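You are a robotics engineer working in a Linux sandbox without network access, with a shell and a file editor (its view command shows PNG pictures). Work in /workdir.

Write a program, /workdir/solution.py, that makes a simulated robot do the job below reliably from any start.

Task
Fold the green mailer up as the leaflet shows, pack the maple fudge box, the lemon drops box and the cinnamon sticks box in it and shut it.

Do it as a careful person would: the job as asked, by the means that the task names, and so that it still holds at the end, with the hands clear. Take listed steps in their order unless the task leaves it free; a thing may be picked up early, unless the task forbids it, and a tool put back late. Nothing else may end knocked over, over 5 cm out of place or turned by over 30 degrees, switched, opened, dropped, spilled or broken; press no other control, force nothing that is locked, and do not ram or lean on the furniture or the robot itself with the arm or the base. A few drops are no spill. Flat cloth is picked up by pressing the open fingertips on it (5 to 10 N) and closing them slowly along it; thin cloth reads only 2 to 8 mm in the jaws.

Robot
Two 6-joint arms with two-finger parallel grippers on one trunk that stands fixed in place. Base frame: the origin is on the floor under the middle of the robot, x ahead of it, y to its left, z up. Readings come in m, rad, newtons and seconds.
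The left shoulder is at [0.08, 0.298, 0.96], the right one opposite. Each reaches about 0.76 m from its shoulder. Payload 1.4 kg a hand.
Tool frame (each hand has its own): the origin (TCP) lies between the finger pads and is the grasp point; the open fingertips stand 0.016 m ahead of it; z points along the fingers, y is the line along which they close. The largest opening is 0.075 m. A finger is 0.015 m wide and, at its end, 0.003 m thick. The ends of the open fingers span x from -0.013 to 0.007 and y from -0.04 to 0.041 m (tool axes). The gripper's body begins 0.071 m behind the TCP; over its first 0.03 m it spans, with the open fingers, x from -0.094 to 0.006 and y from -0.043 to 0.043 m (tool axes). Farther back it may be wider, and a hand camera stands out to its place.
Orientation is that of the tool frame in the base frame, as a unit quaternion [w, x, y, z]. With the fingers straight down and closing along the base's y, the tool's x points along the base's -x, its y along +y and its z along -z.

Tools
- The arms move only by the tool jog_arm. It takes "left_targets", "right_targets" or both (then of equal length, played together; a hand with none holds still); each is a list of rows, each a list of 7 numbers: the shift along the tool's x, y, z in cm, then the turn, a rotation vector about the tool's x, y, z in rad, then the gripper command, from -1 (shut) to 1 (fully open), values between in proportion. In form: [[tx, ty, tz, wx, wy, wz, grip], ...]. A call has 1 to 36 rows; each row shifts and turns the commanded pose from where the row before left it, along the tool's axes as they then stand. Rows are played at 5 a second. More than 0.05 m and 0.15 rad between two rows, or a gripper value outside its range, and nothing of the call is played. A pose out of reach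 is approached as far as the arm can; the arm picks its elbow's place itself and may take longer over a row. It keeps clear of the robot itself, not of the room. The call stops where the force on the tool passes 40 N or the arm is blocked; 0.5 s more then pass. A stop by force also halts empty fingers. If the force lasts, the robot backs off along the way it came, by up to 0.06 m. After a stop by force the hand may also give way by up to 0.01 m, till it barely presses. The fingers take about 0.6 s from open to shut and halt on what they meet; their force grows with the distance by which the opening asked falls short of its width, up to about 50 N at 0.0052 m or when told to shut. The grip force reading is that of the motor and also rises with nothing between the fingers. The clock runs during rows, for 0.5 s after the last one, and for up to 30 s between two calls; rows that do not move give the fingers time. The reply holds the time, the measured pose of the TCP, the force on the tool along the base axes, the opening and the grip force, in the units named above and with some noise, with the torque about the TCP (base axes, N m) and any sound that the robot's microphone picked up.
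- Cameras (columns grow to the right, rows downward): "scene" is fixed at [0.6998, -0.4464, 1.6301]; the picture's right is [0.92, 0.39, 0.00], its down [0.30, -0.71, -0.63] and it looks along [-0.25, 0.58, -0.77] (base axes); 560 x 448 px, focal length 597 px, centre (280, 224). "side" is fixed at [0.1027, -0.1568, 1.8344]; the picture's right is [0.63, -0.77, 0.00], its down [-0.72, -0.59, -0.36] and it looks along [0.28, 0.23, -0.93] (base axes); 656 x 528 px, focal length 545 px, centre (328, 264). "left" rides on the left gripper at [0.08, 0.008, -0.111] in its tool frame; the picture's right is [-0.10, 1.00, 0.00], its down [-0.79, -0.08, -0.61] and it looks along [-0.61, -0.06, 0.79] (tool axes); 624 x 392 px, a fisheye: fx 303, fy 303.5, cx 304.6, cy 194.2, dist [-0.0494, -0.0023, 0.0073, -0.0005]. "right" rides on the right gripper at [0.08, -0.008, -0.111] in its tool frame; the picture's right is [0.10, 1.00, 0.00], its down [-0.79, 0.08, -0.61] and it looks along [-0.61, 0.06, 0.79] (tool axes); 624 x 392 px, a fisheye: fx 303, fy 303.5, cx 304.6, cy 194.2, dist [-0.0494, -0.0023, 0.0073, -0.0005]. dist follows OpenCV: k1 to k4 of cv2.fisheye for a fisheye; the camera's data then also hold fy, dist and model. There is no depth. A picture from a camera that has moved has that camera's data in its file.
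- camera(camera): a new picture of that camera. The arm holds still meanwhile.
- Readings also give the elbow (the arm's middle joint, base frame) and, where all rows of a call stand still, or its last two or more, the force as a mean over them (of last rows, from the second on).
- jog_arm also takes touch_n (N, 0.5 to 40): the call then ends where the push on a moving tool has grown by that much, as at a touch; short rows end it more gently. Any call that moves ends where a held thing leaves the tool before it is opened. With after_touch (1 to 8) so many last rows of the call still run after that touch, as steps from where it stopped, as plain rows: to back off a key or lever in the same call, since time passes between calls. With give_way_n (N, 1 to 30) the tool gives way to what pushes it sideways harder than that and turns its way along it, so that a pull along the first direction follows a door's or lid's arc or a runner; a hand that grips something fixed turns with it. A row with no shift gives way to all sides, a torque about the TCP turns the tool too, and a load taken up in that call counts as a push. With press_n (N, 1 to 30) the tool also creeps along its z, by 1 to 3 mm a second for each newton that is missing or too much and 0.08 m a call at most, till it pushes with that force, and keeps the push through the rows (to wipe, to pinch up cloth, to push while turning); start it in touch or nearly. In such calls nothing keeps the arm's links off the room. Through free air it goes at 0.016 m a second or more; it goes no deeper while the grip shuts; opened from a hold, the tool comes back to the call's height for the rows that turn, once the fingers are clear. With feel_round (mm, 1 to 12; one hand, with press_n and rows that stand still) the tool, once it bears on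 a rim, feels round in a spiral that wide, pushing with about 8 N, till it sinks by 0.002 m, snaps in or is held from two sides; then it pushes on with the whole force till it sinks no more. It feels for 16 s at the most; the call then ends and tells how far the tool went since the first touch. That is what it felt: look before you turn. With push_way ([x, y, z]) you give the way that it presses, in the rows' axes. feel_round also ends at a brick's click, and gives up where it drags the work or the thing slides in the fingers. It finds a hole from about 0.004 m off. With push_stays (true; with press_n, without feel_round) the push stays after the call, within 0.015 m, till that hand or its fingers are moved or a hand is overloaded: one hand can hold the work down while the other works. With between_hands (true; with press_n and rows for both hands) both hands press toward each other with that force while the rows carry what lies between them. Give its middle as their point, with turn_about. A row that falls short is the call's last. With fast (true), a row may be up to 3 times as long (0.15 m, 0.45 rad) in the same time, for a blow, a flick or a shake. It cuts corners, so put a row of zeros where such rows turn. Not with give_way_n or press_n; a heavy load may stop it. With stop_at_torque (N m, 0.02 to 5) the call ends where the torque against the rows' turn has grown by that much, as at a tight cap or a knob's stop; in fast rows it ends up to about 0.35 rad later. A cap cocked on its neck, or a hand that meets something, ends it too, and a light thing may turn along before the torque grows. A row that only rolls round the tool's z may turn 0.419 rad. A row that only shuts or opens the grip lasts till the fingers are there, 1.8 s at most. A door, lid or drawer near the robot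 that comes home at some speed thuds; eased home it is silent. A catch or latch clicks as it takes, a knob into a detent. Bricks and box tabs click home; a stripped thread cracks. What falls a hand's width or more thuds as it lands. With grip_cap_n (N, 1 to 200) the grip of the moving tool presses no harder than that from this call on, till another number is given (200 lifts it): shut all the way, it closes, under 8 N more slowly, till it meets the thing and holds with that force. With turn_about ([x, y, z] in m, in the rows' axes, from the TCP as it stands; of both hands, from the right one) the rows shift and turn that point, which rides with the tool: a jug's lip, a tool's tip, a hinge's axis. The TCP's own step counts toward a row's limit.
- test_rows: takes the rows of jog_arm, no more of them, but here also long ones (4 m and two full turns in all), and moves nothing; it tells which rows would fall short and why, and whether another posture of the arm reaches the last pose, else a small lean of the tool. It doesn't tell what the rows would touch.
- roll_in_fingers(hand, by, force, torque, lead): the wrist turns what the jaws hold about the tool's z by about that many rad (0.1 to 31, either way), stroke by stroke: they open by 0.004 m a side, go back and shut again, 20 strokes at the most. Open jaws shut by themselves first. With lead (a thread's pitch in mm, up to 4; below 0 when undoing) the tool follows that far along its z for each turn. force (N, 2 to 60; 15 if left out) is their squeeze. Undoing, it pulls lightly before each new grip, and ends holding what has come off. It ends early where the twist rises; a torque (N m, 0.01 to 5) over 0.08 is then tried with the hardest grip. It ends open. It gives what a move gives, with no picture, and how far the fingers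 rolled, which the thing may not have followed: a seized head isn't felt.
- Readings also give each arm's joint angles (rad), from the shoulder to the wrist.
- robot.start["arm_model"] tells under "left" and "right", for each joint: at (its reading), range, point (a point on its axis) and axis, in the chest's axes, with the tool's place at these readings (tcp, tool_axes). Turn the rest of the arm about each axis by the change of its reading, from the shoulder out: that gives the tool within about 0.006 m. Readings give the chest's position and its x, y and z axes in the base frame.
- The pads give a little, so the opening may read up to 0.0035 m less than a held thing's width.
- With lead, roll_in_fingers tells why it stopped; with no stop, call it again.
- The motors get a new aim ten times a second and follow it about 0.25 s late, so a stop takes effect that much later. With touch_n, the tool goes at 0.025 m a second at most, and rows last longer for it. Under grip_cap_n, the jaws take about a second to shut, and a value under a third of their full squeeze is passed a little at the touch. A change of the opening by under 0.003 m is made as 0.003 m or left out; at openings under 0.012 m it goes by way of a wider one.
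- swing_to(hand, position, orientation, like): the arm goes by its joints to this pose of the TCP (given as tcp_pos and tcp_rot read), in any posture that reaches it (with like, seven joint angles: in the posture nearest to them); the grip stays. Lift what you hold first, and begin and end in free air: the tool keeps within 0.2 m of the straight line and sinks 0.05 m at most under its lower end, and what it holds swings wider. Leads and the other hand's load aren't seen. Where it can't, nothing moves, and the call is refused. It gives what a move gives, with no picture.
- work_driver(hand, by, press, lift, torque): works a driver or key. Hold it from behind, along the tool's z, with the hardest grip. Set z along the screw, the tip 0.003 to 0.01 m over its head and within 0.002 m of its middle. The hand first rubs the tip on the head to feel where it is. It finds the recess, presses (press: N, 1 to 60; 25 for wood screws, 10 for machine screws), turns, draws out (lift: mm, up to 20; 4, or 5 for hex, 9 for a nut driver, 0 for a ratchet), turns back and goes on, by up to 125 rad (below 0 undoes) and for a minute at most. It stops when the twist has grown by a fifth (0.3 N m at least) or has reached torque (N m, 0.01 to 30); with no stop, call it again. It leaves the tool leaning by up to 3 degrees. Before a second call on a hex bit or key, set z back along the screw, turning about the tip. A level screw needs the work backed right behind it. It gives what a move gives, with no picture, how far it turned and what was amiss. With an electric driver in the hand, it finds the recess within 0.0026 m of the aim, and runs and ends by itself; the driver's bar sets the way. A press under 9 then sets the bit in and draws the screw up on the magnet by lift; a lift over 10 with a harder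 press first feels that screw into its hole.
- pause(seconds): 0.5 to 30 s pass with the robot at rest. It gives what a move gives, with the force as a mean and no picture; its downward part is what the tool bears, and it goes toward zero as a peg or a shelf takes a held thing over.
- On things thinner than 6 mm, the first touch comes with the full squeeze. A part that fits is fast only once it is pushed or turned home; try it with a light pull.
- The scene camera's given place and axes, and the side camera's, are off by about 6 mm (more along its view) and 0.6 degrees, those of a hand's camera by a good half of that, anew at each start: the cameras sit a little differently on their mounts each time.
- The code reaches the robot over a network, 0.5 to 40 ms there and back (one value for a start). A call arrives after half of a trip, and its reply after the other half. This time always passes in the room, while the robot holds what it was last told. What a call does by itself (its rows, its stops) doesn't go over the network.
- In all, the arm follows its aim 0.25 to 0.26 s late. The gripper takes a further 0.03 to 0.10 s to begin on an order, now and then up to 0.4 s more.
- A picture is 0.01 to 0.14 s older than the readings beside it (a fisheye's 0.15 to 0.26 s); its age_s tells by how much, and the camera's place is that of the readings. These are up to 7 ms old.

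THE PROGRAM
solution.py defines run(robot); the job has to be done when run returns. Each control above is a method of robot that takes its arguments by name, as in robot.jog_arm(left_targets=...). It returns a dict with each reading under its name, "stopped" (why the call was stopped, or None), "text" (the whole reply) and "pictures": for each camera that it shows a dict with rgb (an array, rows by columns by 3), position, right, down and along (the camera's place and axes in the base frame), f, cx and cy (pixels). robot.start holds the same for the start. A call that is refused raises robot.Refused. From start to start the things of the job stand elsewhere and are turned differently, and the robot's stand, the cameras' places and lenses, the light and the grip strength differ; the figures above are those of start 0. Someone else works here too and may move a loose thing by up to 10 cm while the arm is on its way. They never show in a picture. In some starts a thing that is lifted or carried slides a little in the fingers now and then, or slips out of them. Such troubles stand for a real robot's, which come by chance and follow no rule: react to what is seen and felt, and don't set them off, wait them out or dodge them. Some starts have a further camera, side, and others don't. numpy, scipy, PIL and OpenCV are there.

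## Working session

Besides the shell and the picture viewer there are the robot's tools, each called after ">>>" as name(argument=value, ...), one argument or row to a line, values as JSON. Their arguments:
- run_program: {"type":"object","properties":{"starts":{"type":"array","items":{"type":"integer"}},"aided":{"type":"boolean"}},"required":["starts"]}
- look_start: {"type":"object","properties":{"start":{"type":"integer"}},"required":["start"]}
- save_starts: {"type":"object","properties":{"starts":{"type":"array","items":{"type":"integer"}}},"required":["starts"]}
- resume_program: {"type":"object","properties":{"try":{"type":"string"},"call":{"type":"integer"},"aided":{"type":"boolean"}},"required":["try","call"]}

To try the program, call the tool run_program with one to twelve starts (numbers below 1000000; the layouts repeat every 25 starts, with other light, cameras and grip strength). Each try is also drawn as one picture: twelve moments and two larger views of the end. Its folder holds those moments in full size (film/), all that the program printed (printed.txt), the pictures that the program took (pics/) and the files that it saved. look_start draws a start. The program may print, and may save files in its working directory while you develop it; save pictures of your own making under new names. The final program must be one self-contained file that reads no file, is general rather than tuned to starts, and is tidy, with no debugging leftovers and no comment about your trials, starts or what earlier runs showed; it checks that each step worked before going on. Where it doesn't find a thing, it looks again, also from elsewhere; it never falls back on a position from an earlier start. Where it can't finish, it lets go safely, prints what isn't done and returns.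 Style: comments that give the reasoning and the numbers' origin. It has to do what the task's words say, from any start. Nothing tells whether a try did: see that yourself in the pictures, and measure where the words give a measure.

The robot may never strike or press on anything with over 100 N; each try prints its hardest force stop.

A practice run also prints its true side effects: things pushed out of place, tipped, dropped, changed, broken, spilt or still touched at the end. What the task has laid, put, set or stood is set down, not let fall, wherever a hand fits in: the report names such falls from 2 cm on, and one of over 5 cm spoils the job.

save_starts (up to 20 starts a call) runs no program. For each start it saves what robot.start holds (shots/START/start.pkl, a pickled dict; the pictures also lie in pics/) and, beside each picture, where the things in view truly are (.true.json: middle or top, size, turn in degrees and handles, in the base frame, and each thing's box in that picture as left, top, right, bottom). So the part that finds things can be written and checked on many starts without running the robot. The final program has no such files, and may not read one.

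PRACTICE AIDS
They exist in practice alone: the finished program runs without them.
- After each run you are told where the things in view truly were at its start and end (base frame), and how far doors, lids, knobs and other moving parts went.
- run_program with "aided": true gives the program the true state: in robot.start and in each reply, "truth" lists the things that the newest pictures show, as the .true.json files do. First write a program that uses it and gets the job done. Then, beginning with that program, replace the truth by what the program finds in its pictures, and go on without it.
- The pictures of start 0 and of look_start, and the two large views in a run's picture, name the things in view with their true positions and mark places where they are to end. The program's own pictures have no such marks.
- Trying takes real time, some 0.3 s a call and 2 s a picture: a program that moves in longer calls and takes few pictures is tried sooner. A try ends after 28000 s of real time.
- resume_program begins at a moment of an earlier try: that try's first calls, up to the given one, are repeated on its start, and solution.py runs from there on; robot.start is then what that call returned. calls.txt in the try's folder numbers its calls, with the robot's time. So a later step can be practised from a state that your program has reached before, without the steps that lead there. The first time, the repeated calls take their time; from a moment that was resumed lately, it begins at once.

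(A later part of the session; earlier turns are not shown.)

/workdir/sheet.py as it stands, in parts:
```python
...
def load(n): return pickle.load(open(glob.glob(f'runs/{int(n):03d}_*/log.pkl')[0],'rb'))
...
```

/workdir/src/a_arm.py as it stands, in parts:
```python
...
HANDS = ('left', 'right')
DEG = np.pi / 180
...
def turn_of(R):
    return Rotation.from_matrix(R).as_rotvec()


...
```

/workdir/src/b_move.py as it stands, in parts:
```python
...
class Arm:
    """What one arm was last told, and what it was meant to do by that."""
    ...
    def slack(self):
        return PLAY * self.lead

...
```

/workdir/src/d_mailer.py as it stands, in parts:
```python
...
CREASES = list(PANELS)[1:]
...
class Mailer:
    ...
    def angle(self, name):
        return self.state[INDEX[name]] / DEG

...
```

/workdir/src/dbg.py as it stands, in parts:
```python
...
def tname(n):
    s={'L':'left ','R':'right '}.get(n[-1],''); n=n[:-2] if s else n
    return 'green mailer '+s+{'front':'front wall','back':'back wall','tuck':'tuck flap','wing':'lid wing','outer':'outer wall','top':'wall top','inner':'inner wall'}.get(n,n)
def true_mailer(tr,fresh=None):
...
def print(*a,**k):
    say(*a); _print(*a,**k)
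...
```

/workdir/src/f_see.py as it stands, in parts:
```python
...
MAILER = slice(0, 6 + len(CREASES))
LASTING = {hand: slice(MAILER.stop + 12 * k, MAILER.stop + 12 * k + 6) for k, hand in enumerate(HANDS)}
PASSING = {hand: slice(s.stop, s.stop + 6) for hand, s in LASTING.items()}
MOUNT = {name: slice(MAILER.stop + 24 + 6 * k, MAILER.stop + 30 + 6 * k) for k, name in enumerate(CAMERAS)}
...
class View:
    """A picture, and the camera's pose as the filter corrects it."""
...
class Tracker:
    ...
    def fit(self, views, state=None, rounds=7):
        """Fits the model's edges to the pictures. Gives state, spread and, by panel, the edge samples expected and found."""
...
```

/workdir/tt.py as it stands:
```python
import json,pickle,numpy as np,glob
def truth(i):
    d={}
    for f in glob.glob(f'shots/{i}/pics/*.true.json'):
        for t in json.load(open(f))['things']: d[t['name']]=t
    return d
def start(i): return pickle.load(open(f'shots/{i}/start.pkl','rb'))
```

```bash
cd /workdir; grep -E "CKPT" runs/058*/notes.txt | tr '\n' ';' | sed 's/CKPT //g'; echo; grep -vE "CKPT|KEY" runs/058*/notes.txt | head -125 | cut -c1-170; cat t6.out
```

```text
survey call 0 clock 0.0 wall 0;calib call 17 clock 31.0 wall 24;F call 37 clock 67.2 wall 49;F0 call 37 clock 67.2 wall 49;Fr call 102 clock 192.1 wall 160;A call 102 clock 192.1 wall 160;A0 call 121 clock 219.2 wall 190;A1 call 143 clock 254.8 wall 220;A2 call 170 clock 292.5 wall 250;A3 call 215 clock 370.9 wall 316;A4 call 272 clock 444.1 wall 390;A5 call 330 clock 511.8 wall 454;A6 call 372 clock 554.8 wall 492;A7 call 415 clock 605.4 wall 539;A8 call 452 clock 642.3 wall 575;A9 call 471 clock 665.8 wall 598;A10 call 488 clock 682.4 wall 615;Ar call 547 clock 743.3 wall 679;B call 548 clock 745.8 wall 681;B0 call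 570 clock 778.3 wall 710;
survey 3.62 [np.float64(2.23), np.float64(2.78), np.float64(3.92)]
fingers left True
   look left 123/123 [0.1 -2.8 -5.5] [-0.8 1.7 -0.2]
   look left 39/39 [-2.7 1 -1] [-0.8 1.6 -0.2]
   look left 122/122 [-0.6 -2 -0.8] [-0.8 1.7 -0.1]
fingers right True
   look right 150/150 [-0.8 4 5.2] [-1.8 -1.2 -0.7]
   look right 96/97 [1.1 -3.5 -2.5] [-2 -1.9 -0.8]
   look right 92/94 [3.5 1.5 1.6] [-2.4 -2.7 -1]
relocate [0.399 0.183] -44 []
--- front raise_front left 2
   look left 69/69 [-1.9 0.1 0.3] [-2.5 -3 -1]
   look left 50/51 [-0.4 -0.8 0.1] [-2.5 -3 -1]
  45 touch: off [2 1 2] w 74.8 F [1 0 7]  moved [0 4 1]
  47 shut: off [1 -1 1] w 70.5 F [0 -1 21]  moved [0 2 1]
  49 rolled: off [12 14 -20] rot [3 -4 -1] F [-1 -2 2] front=4 moved [1 1 2]
  52 faces: off [8 -9 1] F [-4 -4 14] front=1 moved [1 2 1]
  54 over: off [10 -7 1] F [-3 -4 9]  moved [1 2 1]
     64 {'front': 4}
--- front raise_front left 2
   look left 63/65 [0.6 0 -1.7] [0 0 -0.1]
   look left 51/51 [1 0.4 0.2] [-0.1 -0.1 0]
  72 touch: off [3 0 0] w 75.1 F [2 1 4] front=4
  74 shut: off [2 -4 -1] w 68.3 F [-1 2 22]  moved [0 -3 0]
  76 rolled: off [4 -1 0] w 67.2 F [-3 -3 12] front=54 moved [0 -3 0]
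  80 shut: off [3 -6 0] w 62.9 F [-1 -6 15] front=23 moved [0 -5 0]
  82 rolled: off [5 -1 0] w 59.7 F [-4 -3 12] front=74 moved [0 -5 0]
  90 faces: off [8 -9 -1] w 2.7 F [-3 -4 12] front=86 moved [1 -8 0]
  92 over: off [11 -2 4] w 10.3 F [-1 -4 12] front=121 moved [4 -1 1]
     102 {'front': 69}
relocate [0.348 0.206] -89 ['left']
   look left 109/111 [-1.5 -0.5 -2] [0.2 0.1 -0.1]
  110 hold: off [1 2 -1] w 2.4 F [-5 -2 3] front=69 moved [0 3 0]
  111 slid: off [-2 4 -2] w 2.4 F [4 1 -1] front=67 moved [-56 10 -48]
     121 {}
--- inner L pinch left 12
   look left 77/78 [-1.7 -1 1.6] [0.1 0 -0.1]
   look left 54/54 [0.7 2.6 -0.1] [0.1 -0.2 -0.1]
  130 touch: off [1 -2 3] w 75.1 F [-1 -2 7] 
  132 shut: off [1 -1 1] w 72.4 F [-2 2 21] 
  134 rolled: off [4 2 1] w 64.8 F [-1 -3 10] topL=5 innerL=46 moved [2 1 0]
     143 {'inner L': 22}
--- inner R pinch left 12
   look left 66/66 [2.3 0.2 -1.4] [-0.2 0 0.1]
   look left 59/60 [0 0.8 -0.8] [-0.3 0 0.1]
  157 touch: off [0 0 1] w 74.8 F [3 2 6] Ft [-7 -7 -1] topL~-1 innerL~22
  159 shut: off [0 -1 -1] w 68.0 F [1 0 22] Ft [-7 -7 -1] 
  161 rolled: off [-2 0 -1] w 65.1 F [2 0 11] Ft [-2 -6 0] topR=6 innerR=45
     170 {'inner R': 21}
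--- back pinch left 9
   look left 107/109 [2.5 2.1 -1.9] [0 -0.3 0]
   look left 99/100 [0.2 -0.1 -0.3] [0.1 -0.3 0]
  178 touch: off [-1 -2 2] w 74.8 F [-2 -3 5] topR=-1 innerR=21
  180 shut: off [-4 1 -2] w 69.9 F [2 4 22]  moved [0 2 0]
  182 rolled: off [-11 -18 -24] rot [-5 2 -2] F [1 0 6] back=9 TILT9 moved [-3 5 -1]
     191 {'back': 9}
--- back pinch left 9
   look left 95/95 [-1.9 -0.5 -0.8] [0.1 0.1 -0.1]
   look left 79/79 [1 0.2 0.1] [0.1 0 0]
  202 touch: off [1 -3 1] w 74.8 F [1 -1 4] Ft [0 -3 0]  TILT4
  204 shut: off [1 -3 -2] w 69.9 F [-1 4 21] 
  206 rolled: off [-1 -8 -4] w 63.2 F [0 2 12] back=57 beL=3 moved [-1 -7 0]
     215 {'back': 21}
   look left 98/101 [-0.7 -0.2 0.3] [1 -1.1 -0.1]
  223 hold: off [-4 0 1] w 69.9 F [-2 5 21] back=21 beL=1 topL=-6 innerL=7 moved [-2 -3 0]
--- back swing right 12
   look right 63/78 [-2.8 3 2.8] [-4.5 -1.5 -0.1]
  229 grip: off [0 1 0] w 2.2 F [4 -9 3] Ft [-10 28 -2] wingR=21 moved [0 4 0]
  231 arc: off [-3 1 -1] w 2.2 F [-5 11 -3] Ft [-2 7 -1] back=27 moved [0 4 0]
  233 arc: off [-1 5 -1] w 2.2 F [-5 10 -2] Ft [0 3 1] back=36 outerL=-2 moved [0 2 0]
  235 arc: off [0 6 0] w 2.2 F [-5 9 -2] Ft [3 -2 1] back=42 wingR=14 moved [0 -4 -1]
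  237 arc: off [2 4 0] w 2.2 F [-4 8 -3] back=52 lid=3 wingR=7 moved [0 -8 -3]
  239 arc: off [1 4 3] w 2.2 F [-3 8 -3] back=66 outerL=1 innerL=4 wingR=-1 moved [0 -10 -3]
  241 arc: off [1 4 5] w 2.2 F [0 7 0] back~78 wingR=-6 moved [0 -10 -3]
  243 arc: off [0 2 12] w 2.2 F [2 5 3] Ft [-4 0 -4] back~92 outerL=-4 innerL=7 wingR=-13 moved [0 -10 -3]
  245 arc: off [-3 -9 14] rot [1 2 3] w 2.2 F [6 2 10] Ft [-8 1 -11] back~111 lid=-1 wingR=-17 outerR=2 moved [0 -10 -3]
  lag right 81 [0.01 0.09 0.02 0.14 -0.21 0.04]
  lag right 85 [0 0.09 0.03 0.14 -0.21 0.03]
  lag right 87 [0 0.09 0.03 0.15 -0.21 0.03]
  lag right 89 [0 0.09 0.03 0.16 -0.21 0.04]
  261 peak7: off [-4 -6 12] rot [1 2 3] w 2.2 F [6 -3 19] Ft [-5 1 -9] outerL=-1 moved [0 -8 -3]
     272 {'back': 58, 'lid': 1}
   look right 105/116 [5.3 -0.2 -1.4] [-0.6 0.2 -0.3]
  lag right 159 [0 0.12 0.08 0.32 -0.02 -0.01]
Stopped: stopped in row 5 (right hand): the arm was blocked (hand on something 
  lag right 111 [-0.01 0.09 0.05 0.23 -0.02 0.03]
  282 hold: off [-2 -5 -4] w 69.9 F [0 -3 18] back=58 lid=1 topL~-2 innerL~12 wingR=-4 outerR=-1 topR=-6 innerR=7
--- back swing_over left 7
   look left 85/86 [0.8 0.3 -1.9] [-0.4 0.4 -0.6]
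  287 grip: off [2 -10 0] rot [-3 -1 0] w 2.2 F [-1 -2 6] back=40 lid=49 wingL=3 moved [-1 10 -2]
  290 arc: off [1 9 5] rot [3 0 0] w 2.2 F [-1 6 3] back=61 lid=33 moved [-1 10 -2]
  292 arc: off [1 11 2] w 2.2 F [0 7 2] back=71 lid=24 moved [-1 10 -2]
  294 arc: off [1 8 3] w 2.2 F [0 7 4] Ft [1 -4 -3] back=85 lid=10 innerR=5 moved [-1 10 -2]
  296 arc: off [-1 1 1] w 2.2 F [1 6 4] Ft [0 -1 -3] back~105 lid=-11 outerL=1 moved [-1 9 -2]
  298 arc: off [-1 -3 -3] w 2.2 F [0 7 5] Ft [1 -3 -2] back~122 lid=-29 wingL=1 outerR=0 moved [-1 8 -1]
  300 arc: off [-2 0 -4] w 2.2 F [-2 7 5] Ft [2 -3 1] back~134 lid=-40 moved [-1 8 -1]
  302 arc: off [-1 5 3] w 2.2 F [0 5 9] back~139 lid=-43 beL=-4 beR=-4 moved [-1 8 -2]
  304 arc: off [-2 5 8] w 2.4 F [-1 2 25] Ft [3 -7 -8] back~145 lid=-49 beL=-15 beR=-15 moved [-1 8 -2]
  320 peak7: off [-3 0 -4] w 2.4 F [0 8 3] Ft [2 -11 3] back~158 lid=-64 beL=-68 beR=-68 wingR=-5 moved [-1 5 -1]
     330 {'back': 89, 'lid': -30, 'back ear L': -40, 'back ear R': -40}
--- front push_over left 11
   look left 102/106 [1.3 -0.2 1.7] [0.5 0.1 -0.1]
  336 arc: off [-2 -1 -1] F [2 -5 0] Ft [3 0 2] back=88 lid~-30 beL~-40 beR=-40 outerR=-1
  338 arc: off [0 -7 -1] F [0 -5 -1] Ft [1 5 1] front=76
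  340 arc: off [1 -4 -1] F [1 -5 0] Ft [1 3 1] front=97
  342 arc: off [0 -5 -1] F [2 -7 2] Ft [2 3 0] front=115
  344 arc: off [1 -3 -1] F [3 -7 2] front=135
  346 arc: off [1 -8 8] F [3 -13 20] Ft [2 8 -12] front=142 feL=-9 feR=-9 outerR=0
  362 peak7: off [0 4 -2] F [4 -5 0] Ft [-1 7 -3] front=158 feL=-66 feR=-66
     372 {'front': 95, 'front ear L': -39, 'front ear R': -39}
--- back ear L push left 7
   look left 74/75 [-0.8 1.7 -2.5] [0.1 -0.2 -0.1]
  382 arc: off [0 0 0] w 50.0 F [-3 7 -2] Ft [6 -9 2] front~95 feL~-39 feR=-39
  384 arc: off [-1 0 1] w 50.0 F [-3 6 -2] Ft [3 -3 1] beL=-24
  385 arc: off [-1 5 0] w 50.0 F [-2 8 -3] Ft [3 -3 1] beL=-12
  386 arc: off [-2 5 -2] w 50.0 F [-2 6 -2] Ft [4 -5 2] beL=8
  387 arc: off [-3 2 -2] w 50.0 F [-2 7 -2] Ft [3 -3 2] beL=31
  388 arc: off [-4 3 -2] w 50.0 F [-4 5 -3] Ft [3 -3 2] beL=47
  389 arc: off [-2 -4 0] w 50.0 F [-4 3 -2] Ft [4 -3 1] beL=74
  391 arc: off [1 -1 0] w 49.7 F [-3 3 -2] Ft [4 -3 2] back~85 beL=95 topR=-4
  393 arc: off [0 -1 0] w 49.7 F [-3 2 -2] Ft [4 -3 2] back=83 beL=113 TILT2
  395 arc: off [4 -4 0] w 49.7 F [-3 2 -4] Ft [4 -3 3] back=79 beL=131
  397 arc: off [4 -2 2] w 49.7 F [-2 0 2] Ft [3 0 1] back=75 beL=145 outerR=-3
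  405 peak3: off [-3 2 0] w 49.7 F [1 -2 0] 
     415 {'back ear L': 85}
2 (0.24,0.21,-25) | F FAIL l2 0s | A n1 l12 (0.29,0.16,2)k6Ln1 l12 (0.31,0.16,2)Ln1 l9 FAIL ?l8l11 (0.33,0.12,-102)Ln3 l5l-1l9l9 FAIL ? 47s | B (0.31,0.22,-78)R r4r4r7 2s | C (0.27,0.14,-78)Lr4r6l5 21s | D (0.31,0.14,-86)R r9l6r4l9 15s
9 (0.32,0.04,-82) | F (0.34,0.24,-82)L l2 1s | A (0.34,0.22,-98)L l12l12l9r10l9l11l5l-1l12l10l11 8s | B (0.34,0.22,-82)L r6r5r11 6s | C (0.34,0.14,-60)Lr4r6r6 37s | D (0.32,0.16,-92)L r11l6r6l9 28s
13 (0.28,0.19,-17) | F (0.30,0.17,-17)L l2 0s | A FAIL l12l12 (0.33,0.22,-102)k3Ln1 l9r10l9l10 (0.35,0.14,-86)L l5l-1l12l10l11 24s | B (0.33,0.18,-86)L r6r5r10 3s | C (0.25,0.10,-86)Lr4r6l4 22s | D (0.31,0.12,-94)L r11l4r6l9 19s
15 (0.32,0.21,-7) | F  l2 0s | A FAIL l12l12 (0.33,0.22,-94)L l9r10l9l8l-3l-1l11l10l11 25s | B (0.35,0.20,-86)L r6r5r12 4s | C (0.31,0.12,-130)Lr4l4l4 21s | D (0.31,0.16,-98)L r11l-2r6l9 18s
18 (0.29,0.15,-52) | F  l2 0s | A (0.33,0.13,-84)k4Rn6 l12l12l9r10l9l5l5 (0.35,0.15,-92)L l-1l12l10l12 23s | B (0.35,0.13,-92)L r6r5r12 4s | C (0.31,0.13,-48)Rr4r5l4 20s | D (0.31,0.19,-88)R r9l6r6l9 21s
19 (0.28,0.17,-41) | F FAIL l2 0s | A n1 l12l12 (0.31,0.14,-70)k15Rn1 l9 (0.33,0.14,-94)RL r10l9l8l4l-1l11l10l9 30s | B (0.33,0.18,-86)L r6r5r10 3s | C (0.25,0.10,-86)Lr4r6l4 23s | D (0.31,0.12,-94)L r11l4r6l9 20s
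20 (0.32,0.16,-16) | F  l2 0s | A (0.34,0.12,-80)k1Ln1 l12l12l9 (0.36,0.12,-88)L r10l9l11l5l-1l12l10l11 42s | B  r6r5r11 4s | C (0.32,0.12,-44)Lr4r5l4 17s | D (0.36,0.10,-68)L l11l9r6l9 17s
22 (0.34,0.20,-20) | F  l2 0s | A (0.36,0.18,-92)R l12l12l9r10l9l11l5l-1l11l10l11 7s | B (0.36,0.18,-84)L r6r5r12 4s | C (0.36,0.10,-18)Lr4l-1l3 16s | D (0.36,0.04,-66)L l11l9r6l9 15s
11 (0.43,-0.18,-81) | F (0.37,-0.20,-81)R r2 0s | A (0.35,-0.06,-105)L l10r12l9r10l7l11l5l-1l11l8l12 7s | B (0.37,-0.06,-97)L r6r5r10 8s | C r4r6r6 25s | D  r11l9r6r8 13s
14 (0.32,0.23,-78) | F  l2 0s | A (0.34,0.19,-94)R l12l12l9r10l9l10l5l-1l11l10l12 7s | B (0.34,0.19,-86)L r6r5r12 4s | C (0.34,0.11,-42)Lr4l-1l3 16s | D (0.30,0.21,-90)L r3l-0r-0l10 16s
23 (0.39,0.17,-69) | F  l2 0s | A (0.35,0.18,-93)L l12l12l9r10l9l11l3l-1l11l10l12 6s | B (0.35,0.18,-85)L r6r5r12 4s | C (0.35,0.10,-41)Lr4l-1l3 15s | D (0.33,0.16,-89)L r11l6r6l9 15s
24 (0.35,0.20,-64) | F  l2 0s | A (0.35,0.16,-88)L l12l12l9r10l9l11l5l-1l12l10l12 6s | B  r6r5r12 3s | C (0.31,0.12,-44)Lr4l-1l3 16s | D (0.31,0.16,-92)R r11l6r6l9 18s
10 (0.30,0.21,-48) | F  l2 0s | A (0.34,0.21,-96)R l12l12l9r10l9l11l5l-1l11l10l12 7s | B (0.36,0.19,-88)L r6r5r12 4s | C (0.36,0.11,-22)Lr4l-1l3 18s | D (0.36,0.11,-70)L l11l9r6l9 15s
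12 (0.34,0.25,-46) | F  l2 0s | A (0.34,0.23,-94)R l12l12l9r10l6l10l5l-1l10l10l10 7s | B (0.34,0.19,-86)L r6r5r12 3s | C (0.34,0.23,-64)Lr5*l3*l1 15s | D (0.30,0.21,-88)R r6l6r3l9 22s
```

```bash
cd /workdir && grep -vE "CKPT|KEY" runs/058*/notes.txt | tail -n +126 | cut -c1-170; cat > t16.py <<'E'
from lib import *
import sys
L=load(sys.argv[1])
for n0,h in [(int(a[1:]),{'l':'left','r':'right'}[a[0]]) for a in sys.argv[2:]]:
    Rs=[]
    for l in L:
        if n0-1<=l['n']<=n0+2:
            w,x,y,z=l['r'][h+'_tcp_rot']; Rs.append(Rotation.from_quat([x,y,z,w]).as_matrix())
    print(n0,[(turn_of(Rs[0].T@R)/DEG).round(1) for R in Rs[1:]],Rs[0][:,1].round(2))
E
python t16.py 58 l45 l72 l130 l157 l178 l202
```

```text
--- front ear L push left 6
   look left 81/88 [0.6 0.2 1] [0.2 0 0.1]
  422 arc: off [-2 -2 0] F [3 -3 1] Ft [2 3 0] beL=85
  424 arc: off [1 -1 0] F [1 0 2] Ft [3 1 0] feL=-23
  426 arc: off [1 -1 1] F [4 -1 2] Ft [3 2 0] feL=-4
  427 arc: off [-1 1 -1] F [2 -5 2] Ft [3 2 0] feL=16
  428 arc: off [-1 -4 -3] F [1 -5 3] Ft [4 2 1] front=94 feL=30 topL=0
  429 arc: off [-3 1 -2] F [1 -4 2] Ft [5 2 2] feL=54
  430 arc: off [-5 8 1] F [0 -4 2] Ft [6 1 3] feL=72
  431 arc: off [-1 5 2] F [1 -4 1] Ft [4 1 1] feL=93
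  432 arc: off [-1 4 1] F [1 -5 2] Ft [4 0 1] front=90 feL=110
  433 arc: off [0 1 1] F [0 -3 2] Ft [3 1 1] front=87 feL=130
  434 arc: off [0 -1 0] F [1 -4 2] Ft [2 4 0] front=83 feL=147
  442 peak3: off [-1 2 -1] F [-1 3 0] Ft [3 -2 -1] front=82 feL=143
     452 {'front ear L': 84}
--- back nudge left 11
   look left 76/78 [-0.6 -0.2 -0.9] [0.1 0.1 -0.2]
  460 arc: off [-2 6 0] F [-2 9 0] back=87 lid=-32 feL~84
  463 arc: off [-2 7 4] F [-2 8 2] Ft [2 -5 -2] back~92 lid=-22 wingL=5
  463 nudged: off [-2 7 4] F [-2 8 2] Ft [2 -5 -2] 
     471 {'back': 91}
--- front nudge left 10
   look left 83/85 [1 0.7 1.9] [0.3 0 -0.1]
  479 arc: off [2 0 -1] F [-1 -4 -1] front=85 lid~-30 wingL~1 outerR=-1
  480 arc: off [1 -5 0] F [-1 -6 0] Ft [2 4 2] front=92
  480 nudged: off [1 -5 0] F [-1 -6 0] Ft [2 4 2] 
     488 {'front': 92}
--- outer L roll_strip left 11
   look left 262/295 [0.5 1.7 0.5] [0.3 -0.3 -0.1]
table 0.0024
  496 arc: off [-3 -1 1] F [-7 2 -2] Ft [5 -1 2] 
  497 arc: off [-9 4 1] F [-6 2 -2] Ft [5 -1 1] topL=3 innerL=22
  499 arc: off [-3 1 1] F [-7 3 -2] Ft [10 -3 1] topL=8 innerL=33
  501 arc: off [4 0 3] F [-7 2 -2] Ft [4 -1 1] outerL=7 outerR=1 TILT2
  504 arc: off [-5 0 -1] F [-5 3 -1] Ft [4 1 1] back~91 outerL=13 topL=11 innerL=38 outerR=4 TILT5
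  507 arc: off [1 0 3] w 35.1 F [-6 4 0] front~90 back~89 feL=87 outerL=58 topL=8 innerL=30 outerR=2
  509 arc: off [4 -1 4] w 75.1 F [-3 4 1] feL=89 beL=89 outerL=87 innerL=28
  511 arc: off [-5 0 1] w 74.8 F [-2 3 1] Ft [4 1 0] outerL=90 topL=12 innerL=38
  512 arc: off [-5 1 2] w 74.8 F [-3 -1 4] Ft [3 2 0] topL=27 innerL=44
  514 arc: off [-2 1 2] w 74.8 F [-2 -1 5] Ft [3 -3 -1] topL=54 innerL=42
  516 arc: off [5 4 5] w 75.1 F [1 1 4] topL=74 innerL=40
  517 arc: off [5 3 3] w 59.9 F [-1 0 5] topL=88 innerL=43
  518 arc: off [8 3 3] w 47.8 F [2 2 3] outerL=89 topL=93 innerL=50 outerR=-1
  519 arc: off [10 2 2] w 35.9 F [5 -1 2] Ft [-3 3 1] topL=98 innerL=58
  520 arc: off [3 3 3] w 17.3 F [0 -1 -2] Ft [-2 4 1] topL=86 innerL=80 outerR=2
  521 shut: off [3 2 3] w 17.0 F [0 -2 1] Ft [-2 4 1] 
  525 shut: off [2 -1 4] w 13.2 F [-2 0 2] topL=74 innerL=99 TILT2
  529 shut: off [-1 0 2] w 9.2 F [0 0 -5] topL=69 innerL=109
  lag left 36 [-0.01 0.13 0.04 -0.21 -0.04 0.05]
Stopped: stopped in row 1 (left hand): the force on the tool passed its limit a
  lag right 111 [0 0.09 0.06 0.21 -0.04 -0.02]
  537 down21 clicks 2: off [-2 -1 -4] w 8.9 F [1 -3 5] topL=80 innerL=100 outerR=-0
     547 {'outer L': 90, 'top L': 80, 'inner L': 99, 'front ear L': 90, 'back ear L': 90, 'front': 88, 'back': 88}
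relocate [0.349 0.19] -86 ['left']
   look left 94/98 [0.6 -1.1 2.5] [0.4 -0.8 0.9]
  558 hold: off [-1 0 -1] w 2.4 F [2 -3 0] Ft [-2 -8 6] lid~-31 topR=-2 innerR=12 moved [-3 -2 -1]
  559 slid: off [-2 0 0] w 2.4 F [-3 -3 0] Ft [-4 -8 6]  moved [16 -3 8]
     570 {}
   look left 135/164 [1.1 -2.1 0.3] [0.1 0.5 -0.1]
  578 hold: off [2 -1 -3] w 8.9 F [-1 1 11] 
--- back ear R push right 5
   look right 70/74 [4.2 4 6.6] [0.7 0.3 0.1]
  588 arc: off [3 -3 1] w 50.0 F [-3 6 -3] Ft [-1 2 4] outerL=90 beR=-37
  590 arc: off [-1 3 2] w 50.0 F [-3 8 -2] Ft [4 -9 4] beR=-25
  591 arc: off [0 2 3] w 50.0 F [-2 8 -2] Ft [5 -12 3] beR=-9
  592 arc: off [1 6 1] w 50.2 F [-3 8 -2] Ft [4 -11 3] beR=4
  593 arc: off [0 3 2] w 50.0 F [-2 6 -2] Ft [5 -12 3] beR=25
  594 arc: off [-1 3 1] w 50.2 F [-2 6 -2] Ft [3 -7 3] beR=45
  595 arc: off [5 2 0] w 50.0 F [-1 7 -1] Ft [2 -6 2] beR=56 topR=-0
  597 arc: off [6 -3 -1] w 50.0 F [1 6 2] Ft [-1 -3 -1] beR=74
  599 arc: off [-10 -6 5] w 50.0 F [-1 2 0] Ft [-3 1 -4] beR=112
  601 arc: off [-5 -14 2] rot [-3 1 2] w 50.0 F [11 -7 17] Ft [-5 3 -7] beR=121
  lag right 28 [-0.01 0.06 0.01 -0.07 -0.07 0.02]
Stopped: stopped in row 1 (right hand): the force on the tool passed its limit 
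  604 arc: off [-14 3 12] rot [3 2 1] w 49.7 F [-1 0 0] beR=133 moved [-9 11 5]
While folding the back ear R: the hand was held up.
     613 {'back ear R': 73}
While folding the back ear R: no place at which the back ear R can be folded.
     621 {'back ear R': 73}
While folding the back ear R: no place at which the back ear R can be folded.
     626 {'back ear R': 73}
While folding the back ear R: no place at which the back ear R can be folded.
     631 {'back ear R': 73}
FAILED the back ear R does not stay folded
calls 631 wall 810
45 [array([0, -0.4, -0.1]), array([0.8, -0.3, -0.1]), array([0.6, -0.3, -0.1])] [0.63 0.77 0.03]
72 [array([0, 0, -0.1]), array([0.1, 0.1, -0.1]), array([-0.1, 0, -0.1])] [0.59 0.8 0.01]
130 [array([-0.1, -0.1, 0.1]), array([-1.6, 0, 0.1]), array([-1.6, 0, 0.2])] [-0.12 0.99 -0.07]
157 [array([0.2, -0.1, 0.1]), array([-0.2, -0.4, 0]), array([-1, -0.5, 0])] [-0.13 0.99 0.03]
178 [array([0.7, 0.6, -0.2]), array([0.1, 1.1, 0.1]), array([0, 1.1, 0.2])] [0.99 0.09 -0.06]
202 [array([-0.1, 0.1, 0]), array([0.5, -0.5, 0]), array([0.4, -0.6, 0])] [-0.99 -0.1 0.05]
```

```bash
cd /workdir && cat > off.py <<'E'
from lib import *
import sys
def arms_of(l):
    A={}
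    for h,d in l['ctx']['arms'].items(): a=Arm.__new__(Arm); a.__dict__.update(d); A[h]=a
    return A
def tracker_of(l):
    A=arms_of(l); t=Tracker(A); t.state=l['ctx']['state'].copy(); t.spread=l['ctx']['spread'].astype(float); return t
def view_of(l,t): return View(l['kw']['camera'],l['pic'],t.arms,t.state)
def truth_of(l): return true_mailer({k:dict(v) for k,v in l['truth'].items()},l['fresh'])
def pics(run): return [l for l in load(run) if l['pic'] is not None and 'ctx' in l]
E
cat > t17.py <<'E'
from off import *
for run in sys.argv[1:]:
    P=[l for l in pics(run) if l['kw']['camera'] in HANDS]; OUT=[]; last=P[-1]['ctx']
    for l in P:
        h=l['kw']['camera']; t=tracker_of(l); M=truth_of(l)
        if l['truth']['green mailer']['tilt']>0.6 or 'look_round' in l['ctx']['by']: continue
        sz=np.full(len(t.state),1e-4); sz[MAILER]=[.0004,.0004,.0002,.001,.001,.004]+[(0.7 if tname(n) in l['fresh'] else 4 if abs(M.angle(n))>0.5 else 1)*DEG for n in CREASES]
        t.state[MAILER]=M.state; t.state[MOUNT[h]]=last['state'][MOUNT[h]]; t.state[LASTING[h]]=last['state'][LASTING[h]]; t.state[PASSING[h]]=0
        sz[PASSING[h]]=0.02; sz[MOUNT[h]]=[.002]*3+[.005]*3; t.spread=np.diag(sz**2); v=view_of(l,t); st,sp,e,f=t.fit([v])
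        ix=np.r_[PASSING[h],MOUNT[h]]; a=t.arms[h]; off=np.r_[t.state[LASTING[h]]-a.slack(),np.zeros(6)]; S=np.linalg.inv(sp[np.ix_(ix,ix)]); S0=np.diag(sz[ix]**-2.)
        if f.sum()>40 and f.sum()>.7*e.sum(): OUT.append(dict(hand=h,n=l['n'],q=a.q_read,lead=a.lead,H=S-S0,b=S@(st[ix]+off)-S0@(t.state[ix]+off),mu=st[ix]+off,sig=np.sqrt(np.diag(sp)[ix]),mount=(last['state'][MOUNT[h]],last['spread'][MOUNT[h],MOUNT[h]]),f=f.sum(),e=e.sum()))
    pickle.dump(OUT,open(f'jt{run}.pkl','wb'))
    for o in OUT: print(o['hand'][0],o['n'],f"{o['f']}/{o['e']}",o['q'].round(2),(o['mu'][:6]*1000).round(),(o['sig'][:6]*1000).round())
E
OMP_NUM_THREADS=1 python t17.py 58 | awk 'NR%3==0'
```

```text
r 30 154/154 [0.81 1.11 1.1 0.27 0.6 -1.92] [-22 36 -51 95 15 28] [4 8 14 13 7 8]
l 40 70/71 [-0.59 0.38 2.19 0.56 0.03 -0.11] [-12 -9 5 -5 14 -54] [9 9 9 10 10 10]
l 64 92/93 [-0.56 0.69 1.4 1.27 0.05 -0.25] [-11 -6 7 -18 11 -57] [6 8 12 10 7 9]
l 99 118/118 [-0.62 0.28 2.02 0.85 0.04 -0.02] [-16 -5 7 -13 20 -58] [9 9 10 11 10 10]
l 118 113/115 [-0.77 -0.18 2.46 0.49 0.11 -0.76] [-20 -11 10 -11 21 -58] [10 11 11 13 10 11]
l 127 54/54 [0.37 0.6 1.93 0.63 -0.04 -0.28] [-9 -12 9 -5 8 -58] [6 9 12 15 7 8]
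l 146 66/66 [-0.71 0.96 1.18 1.03 0 0.84] [-10 -4 4 -3 18 -66] [5 9 14 12 8 7]
l 173 108/109 [-0.49 0.88 1.3 0.92 -0.15 -0.97] [-8 -9 12 -14 11 -57] [6 8 12 10 9 7]
r 268 82/89 [0.42 0.68 1.89 -0.64 1.15 0.11] [-8 43 -39 83 1 -4] [6 9 12 14 9 12]
l 285 86/87 [0.21 0.65 1.25 1.26 -0.2 1.39] [-13 -12 11 -7 25 -62] [5 11 13 10 6 8]
l 376 75/75 [0.38 1.06 1.1 1.39 -0.46 0.61] [-10 -5 8 -19 16 -56] [6 10 14 10 8 9]
l 474 82/85 [0.01 -0.26 2.55 0.75 0.09 1.58] [-18 -17 7 -1 14 -66] [11 12 12 14 9 13]
l 544 127/148 [0.03 -0.03 2.28 0.56 -0.05 -0.01] [-22 -18 22 -22 17 -49] [8 11 11 12 8 9]
l 566 91/98 [-0.42 0.02 2.26 0.86 0 -1] [-18 -18 12 -14 16 -59] [9 10 11 12 7 11]
r 581 75/76 [0.55 0.97 1.24 0.71 0.55 -1.62] [-17 27 -56 96 -5 27] [5 10 14 12 9 8]
r 621 143/161 [0.64 0.73 1.3 0.88 0.59 -1.61] [-21 34 -50 89 -2 29] [5 9 13 12 7 8]
```

```bash
cd /workdir && ls && wc -l src/*.py && cat mk.sh && cat x_aid.py && cat src/dbg.py
```

```text
T.pkl
cam.py
ed.py
feas.py
jt58.pkl
leaf.pkl
lib.py
lint.py
mk.sh
off.py
old
pics
runs
sheet.py
shots
slerp.py
solution.py
src
src_old1
start0
t1.py
t10.py
t11.py
t12.py
t13.py
t14.py
t15.py
t16.py
t17.py
t2.py
t3.py
t4.py
t5.py
t6.out
t6.py
t7.py
t8.py
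t9.py
tt.py
v
x_aid.py
   111 src/a_arm.py
   172 src/b_move.py
    52 src/c_shape.py
   116 src/d_mailer.py
   126 src/dbg.py
   326 src/e_plan.py
   346 src/f_see.py
   115 src/f_things.py
   118 src/g_act.py
   200 src/h_jobs.py
    87 src/i_pack.py
    76 src/j_shut.py
   135 src/k_folds.py
   109 src/l_watch.py
   257 src/m_hands.py
    85 src/n_job.py
  2431 total
# usage: mk.sh exp.py [run ckptname]
cd /workdir; cat src/[a-w]_*.py src/dbg.py $1 > solution.py
if [ -n "$2" ]; then echo "CK='$(base64 -w0 runs/$(printf %03d $2)_*/ck_$3.pkl)'" >> solution.py; fi
python -c "import ast;ast.parse(open('solution.py').read())"
def inspect(w,hands,result):
    w.info=dict(before=w.eyes.state.copy(),result=result,hands=hands)
    w.eyes.expect(result,8); w.eyes.loosen(0.002,0.5)
    for c in (*FIXED,*hands[:len(hands)==1]):
        w.views([c]); sync(w)
    m=w.mailer; w.eyes.tip(m.state[INDEX['back']] if not w.holder and 3<m.angle('back')<40 else 0); m=w.mailer
    target=np.mean([m.on(n,*1000*PANELS[n].middle) for n in [*list(result)[:1],'floor']],0)
    h=w.view_from(hands,target,[0.25,0.3],0.2,0.01); w.views([h]); sync(w); w.info=None
    print('    ',w.robot.n,{n:round(w.mailer.angle(n)) for n in result})
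def locate(w,box):
    h=w.view_from(HANDS,np.r_[box.place[:2],box.bottom],[0.25,0.3],0.2,0.015); w.info=dict(box=box.name); w.views(['scene']); w.views([h]); sync(w); w.info=None
    b=true_box(w.robot.truth,box.name); w.put(box,b.place,b.bottom); p=loc(w,np.r_[b.place[:2],b.bottom]); box.packed=bool(np.abs(p[:2]).max()<40)
    print('    ',w.robot.n,box.name,p,round((b.place[2]-w.mailer.yaw)/DEG),w.robot.truth[box.name+' box']['tilt'])
    if box.packed: del w.room.blocks[box.name]
def aim_at(w,box,stroke):
    w.info=dict(box=box.name); V=w.views([stroke.hand]); w.info=None; b=true_box(w.robot.truth,box.name)
    sc,p,z=find_box(V,box,box.place,0.12,[box.bottom]); c,p,z=fit_box(V,box,p,z); p[2]+=np.pi*round((stroke.place[2]-p[2])/np.pi)
    print('     aim',round(sc,2),round(c,2),((p-b.place)[:2]*1000).round(1),round(((p[2]-b.place[2])/DEG+90)%180-90,1),round((z-b.bottom)*1000,1))
    if np.abs((p-stroke.place)/[.02,.02,.2]).max()>1: raise Failed('the box has moved')
    stroke.place=p
Watcher.inspect,Watcher.locate,Watcher.aim_at=inspect,locate,aim_at
def check(w,views):
    st,sp,e,f=w.eyes.fit(views); h=views[0].name; b=w.arms[h].pose()[0] if h in HANDS else 0; w.eyes.accept(st,sp)
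    say('   look',h,f'{f.sum()}/{e.sum()}',((w.arms[h].pose()[0]-b)*1000).round(1) if h in HANDS else '',((w.mailer.place-tm(w.robot).place)*[1000,1000,1/DEG]).round(1))
Watcher.check=check
def main(w): whole(w)

import pickle
np.set_printoptions(precision=3, suppress=True, linewidth=200, formatter={'float':lambda v:f'{v:.4g}' if abs(v)>1e-4 else '0'})
LOG=[]; PREV={}
class Spy:
    def __init__(s,robot): s.robot=robot; s.start=robot.start; s.Refused=robot.Refused; s.last=robot.start; s.truth={}; s.note(robot.start); s.n=0; s.keys=set()
    def note(s,r):
        for t in r.get('truth') or []: s.truth[t['name']]=t
    def __getattr__(s,k):
        f=getattr(s.robot,k)
        def g(**kw):
            r=f(**kw); s.note(r); s.n+=1
            for a in r:
                if a not in s.start and a not in s.keys and a not in('taken','left_mean force','right_mean force') and not any(x in a for x in('allow a turn','stopped in','out of reach','stops so far')): say('  KEY',s.n,a[:60],str(r[a])[:80]); s.keys.update([a] if 'mean' in a or a in('stopped','text') else [])
            if 'left_tcp_pos' in r: s.last={a:b for a,b in r.items() if a not in('pictures','truth','text')}
            LOG.append(dict(call=k,n=s.n,kw=kw if k=='camera' else None,r=s.last,truth=dict(s.truth),fresh=[t['name'] for t in r.get('truth') or []],pic=r['pictures'][kw['camera']] if k=='camera' else None,text=r.get('text','')[-300:] if k!='camera' else ''))
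            return r
        return g
    def ang(s): return {k[13:]:t['now'] for k,t in s.truth.items() if 'now' in t and abs(t['now'])>0.3}
    def frame(s):
        m=s.truth['green mailer']; return np.array([*m['centre'][:2],0.75]),turn([0,0,m['yaw']*DEG])
def savelog(): pickle.dump(LOG,open('log.pkl','wb'))
def tname(n):
    s={'L':'left ','R':'right '}.get(n[-1],''); n=n[:-2] if s else n
    return 'green mailer '+s+{'front':'front wall','back':'back wall','tuck':'tuck flap','wing':'lid wing','outer':'outer wall','top':'wall top','inner':'inner wall'}.get(n,n)
def true_mailer(tr,fresh=None):
    m=tr['green mailer']; st=np.zeros(6+len(CREASES)); st[:2]=m['centre'][:2]; st[5]=m['yaw']*DEG
    for n in CREASES:
        if tname(n) in tr: st[INDEX[n]]=tr[tname(n)]['now']*DEG
    if fresh:
        ax=turn(st[5]*Z); get=lambda n,k:np.array(tr[tname(n)][k]); has=lambda n:tname(n) in fresh
        def el(n,sg):
            a=ax.T@get(n,'axis')*(-SIDES[n[-1]]); a=a*sg; return np.arctan2(a[2],a[1]*sg)
        for wall,sg in(('back',1),('front',-1)):
            for sd in 'LR':
                if not has(wall) and has(f'{wall} ear {sd}'): st[INDEX[wall]]=el(f'{wall} ear {sd}',sg)
        if not(has('back') or has('back ear L') or has('back ear R')) and has('lid'):
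            a=ax.T@(get('lid','pivot')-[*st[:2],TABLE+.0015]); st[INDEX['back']]=np.arctan2(a[2],a[1]-.0566)
        for sd in 'LR':
            if not has('lid') and has('wing '+sd): st[INDEX['lid']]=(el('wing '+sd,1)+1)%(2*np.pi)-1-st[INDEX['back']]
        for n in ('front','back','lid'):
            if not has(n): tr[tname(n)]={**tr.get(tname(n),{}),'now':round(st[INDEX[n]]/DEG,1)}
        M=Mailer(st); A=[];B=[]
        for n in CREASES:
            if tname(n) in fresh:
                P=PANELS[n]; R,t=M.frames[n]; v=t+R@(P.crease+P.axis*dot(P.middle-P.crease,P.axis))
                if n[:-2] in('outer','top','inner') or n in('front','back','lid','tuck'): A.append(v[:2]-st[:2]); B.append(np.array(tr[tname(n)]['pivot'][:2])-st[:2])
        if A:
            A=np.array(A);B=np.array(B); st[5]+=np.sum(A[:,0]*B[:,1]-A[:,1]*B[:,0])/(np.sum(A*A)+0.004)
    return Mailer(st)
def tm(robot): return true_mailer(robot.truth,LOG[-1]['fresh'] if LOG else [t['name'] for t in robot.start.get('truth') or []])
def angs(robot):
    t=tm(robot); fr=LOG[-1]['fresh'] if LOG else []; ab=lambda n:n.replace('front ear ','fe').replace('back ear ','be').replace(' ','')
    ch=[n for n in CREASES if abs(t.angle(n)-PREV.get(n,0))>1.5]; PREV.update({n:t.angle(n) for n in ch})
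    return ' '.join(f"{ab(n)}{'=' if tname(n) in fr else '~'}{t.angle(n):.0f}" for n in ch)+(f" TILT{robot.truth['green mailer']['tilt']}" if robot.truth['green mailer']['tilt']>1 else '')
def cmp(w,tag=''):
    t=tm(w.robot); m=w.mailer; fr=LOG[-1]['fresh']
    print(tag,'n',w.robot.n,'pose err',((m.state[:2]-t.state[:2])*1000).round(1),round((m.yaw-t.yaw)/DEG,1),{n:(round(t.angle(n),1),round(m.angle(n),1)) for n in CREASES if tname(n) in fr and abs(m.angle(n)-t.angle(n))>1.5})
def sync(w,pose=True):
    t=tm(w.robot)
    fr=LOG[-1]['fresh'] if LOG else [x['name'] for x in w.robot.start.get('truth') or []]
    for n in CREASES: w.eyes.expect({n:t.angle(n)},0.5 if tname(n) in fr else 4)
    if pose:
        for k,s in ((0,0.0007),(1,0.0007),(5,0.003)): w.eyes.reset(k,t.state[k],s)
def loc(w,p): m=w.mailer; return (m.axes.T@(p-m.origin)*1000).round(1)
NOTES=[]
def say(*a):
    NOTES.append(' '.join(map(str,a)))
_print=print
def print(*a,**k):
    say(*a); _print(*a,**k)
def _note(w,tag,stroke,step):
    A=w.arms[stroke.hand]; ax=turn(stroke.place[2]*Z); extra=[]
    if 'green mailer' in w.robot.truth:
        t=tm(w.robot); m=w.mailer; extra=[angs(w.robot),*(['moved',mv.round(0)] if np.abs(mv:=np.r_[loc(w,t.origin)[:2],(t.yaw-m.yaw)/DEG]).max()>1.5 else [])]
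    say(f'  {w.robot.n} {tag}: off',(-ax.T@w.miss(stroke,step)*1000).round(0),*(['rot',ro.round(0)] if np.abs(ro:=ax.T@turn_of(A.pose()[1]@stroke.pose(step)[1].T)/DEG).max()>2.5 else []),*(['w',round(A.width*1000,1)] if A.width>0.0005 else []),'F',(ax.T@A.load).round(0),*(['Ft',ft.round(0)] if np.abs(ft:=ax.T@np.linalg.solve(jacobian(stroke.hand,A.q_read).T,A.trim*STIFFNESS)[:3]).max()>2.5 else []),*extra)
Worker.note=_note
_views=Worker.views
def _v(w,cameras):
    V=_views(w,cameras); import sys
    for v,l in zip(V,LOG[-len(V):]):
        l['ctx']=dict(by=[sys._getframe(k).f_code.co_name for k in (1,2,3)],arms={h:dict(a.__dict__) for h,a in w.arms.items()},state=w.eyes.state.copy(),spread=w.eyes.spread.astype(np.float32),held=w.holder and w.holder.hand,info=getattr(w,'info',None))
    return V
Worker.views=_v
def true_box(tr,n):
    b=Box(n); t=tr[n+' box']; b.place=np.array([*t['centre'][:2],t['yaw']*DEG]); b.bottom=t['centre'][2]-0.008; return b
def snap(w,*c):
    for n in c or ('scene',): w.picture(n)
def ckpt(w,name,**extra):
    d=dict(arms={h:dict(a.__dict__) for h,a in w.arms.items()},eyes={k:v for k,v in w.eyes.__dict__.items() if k!='arms'},room=dict(w.room.__dict__),truth=w.robot.truth,n=w.robot.n,extra=extra,
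           boxes=[dict(b.__dict__) for b in w.boxes],holder=w.holder and saveS(w.holder),w={k:v for k,v in w.__dict__.items() if k not in('robot','arms','eyes','room','reply','seen','boxes','holder')})
    pickle.dump(d,open(f'ck_{name}.pkl','wb')); say('CKPT',name,'call',w.robot.n,'clock',w.reply.get('clock'),'wall',round(time.time()-T0))
CK=None; T0=time.time()
def restore(w):
    import base64
    d=pickle.loads(base64.b64decode(CK))
    for h,a in w.arms.items(): a.__dict__.update(d['arms'][h])
    for b,x in zip(w.boxes,d['boxes']): b.__dict__.update(x)
    w.eyes.__dict__.update(d['eyes']); w.room.__dict__.update(d['room']); w.__dict__.update(d['w']); w.robot.truth={**d['truth'],**w.robot.truth}; w.robot.n=d['n']; w.holder=d['holder'] and loadS(d['holder'])
    return d['extra']
def run(robot):
    robot=Spy(robot); w=Packer(robot)
    try: main(w)
    except Failed as e: print('FAILED',e)
    except Exception:
        import traceback; print(traceback.format_exc())
    finally: print('calls',robot.n,'wall',round(time.time()-T0)); savelog(); open('notes.txt','w').write('\n'.join(NOTES)+'\n')
def whole(w,until=None):
    T=[('survey',w.survey),('calib',w.calibrate)]
    for s,folds in (('F',FRONT),('A',WALLS),('B',RIGHT_SIDE),('C',None),('D',LID)):
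        if folds:
            T+=[(s,lambda f=folds:w.make_room_for(f))]+[(f'{s}{k}',lambda f=f,l=folds[k+1:]:w.make(f,l)) for k,f in enumerate(folds)]+[(s+'r',w.release)]
        else: T+=[(s,lambda:w.relocate(packing_places(w.room,w.mailer,w.boxes)))]+[(f'C{k}',lambda k=k:w.pack(w.boxes[k],k)) for k in range(3)]
    T+=[('end',lambda:[w.park(h) for h in HANDS])]
    at=restore(w)['at'] if CK else 'survey'
    for name,f in T[[n for n,_ in T].index(at):]:
        ckpt(w,name,at=name)
        if name==until: break
        f()
def saveS(S):
    return dict(hand=S.hand,R=S.R,tip=S.tip,shift=S.shift,place=S.place,score=S.score,steps=[{**vars(s),'mailer':s.mailer.state,'against':None} for s in S.steps])
def loadS(d):
    S=Stroke.__new__(Stroke); S.__dict__.update(d); S.steps=[Step(**{**s,'mailer':Mailer(s['mailer'])}) for s in d['steps']]; return S
VERBOSE=False
def need(ok):
    if not ok: raise Failed('need')
```

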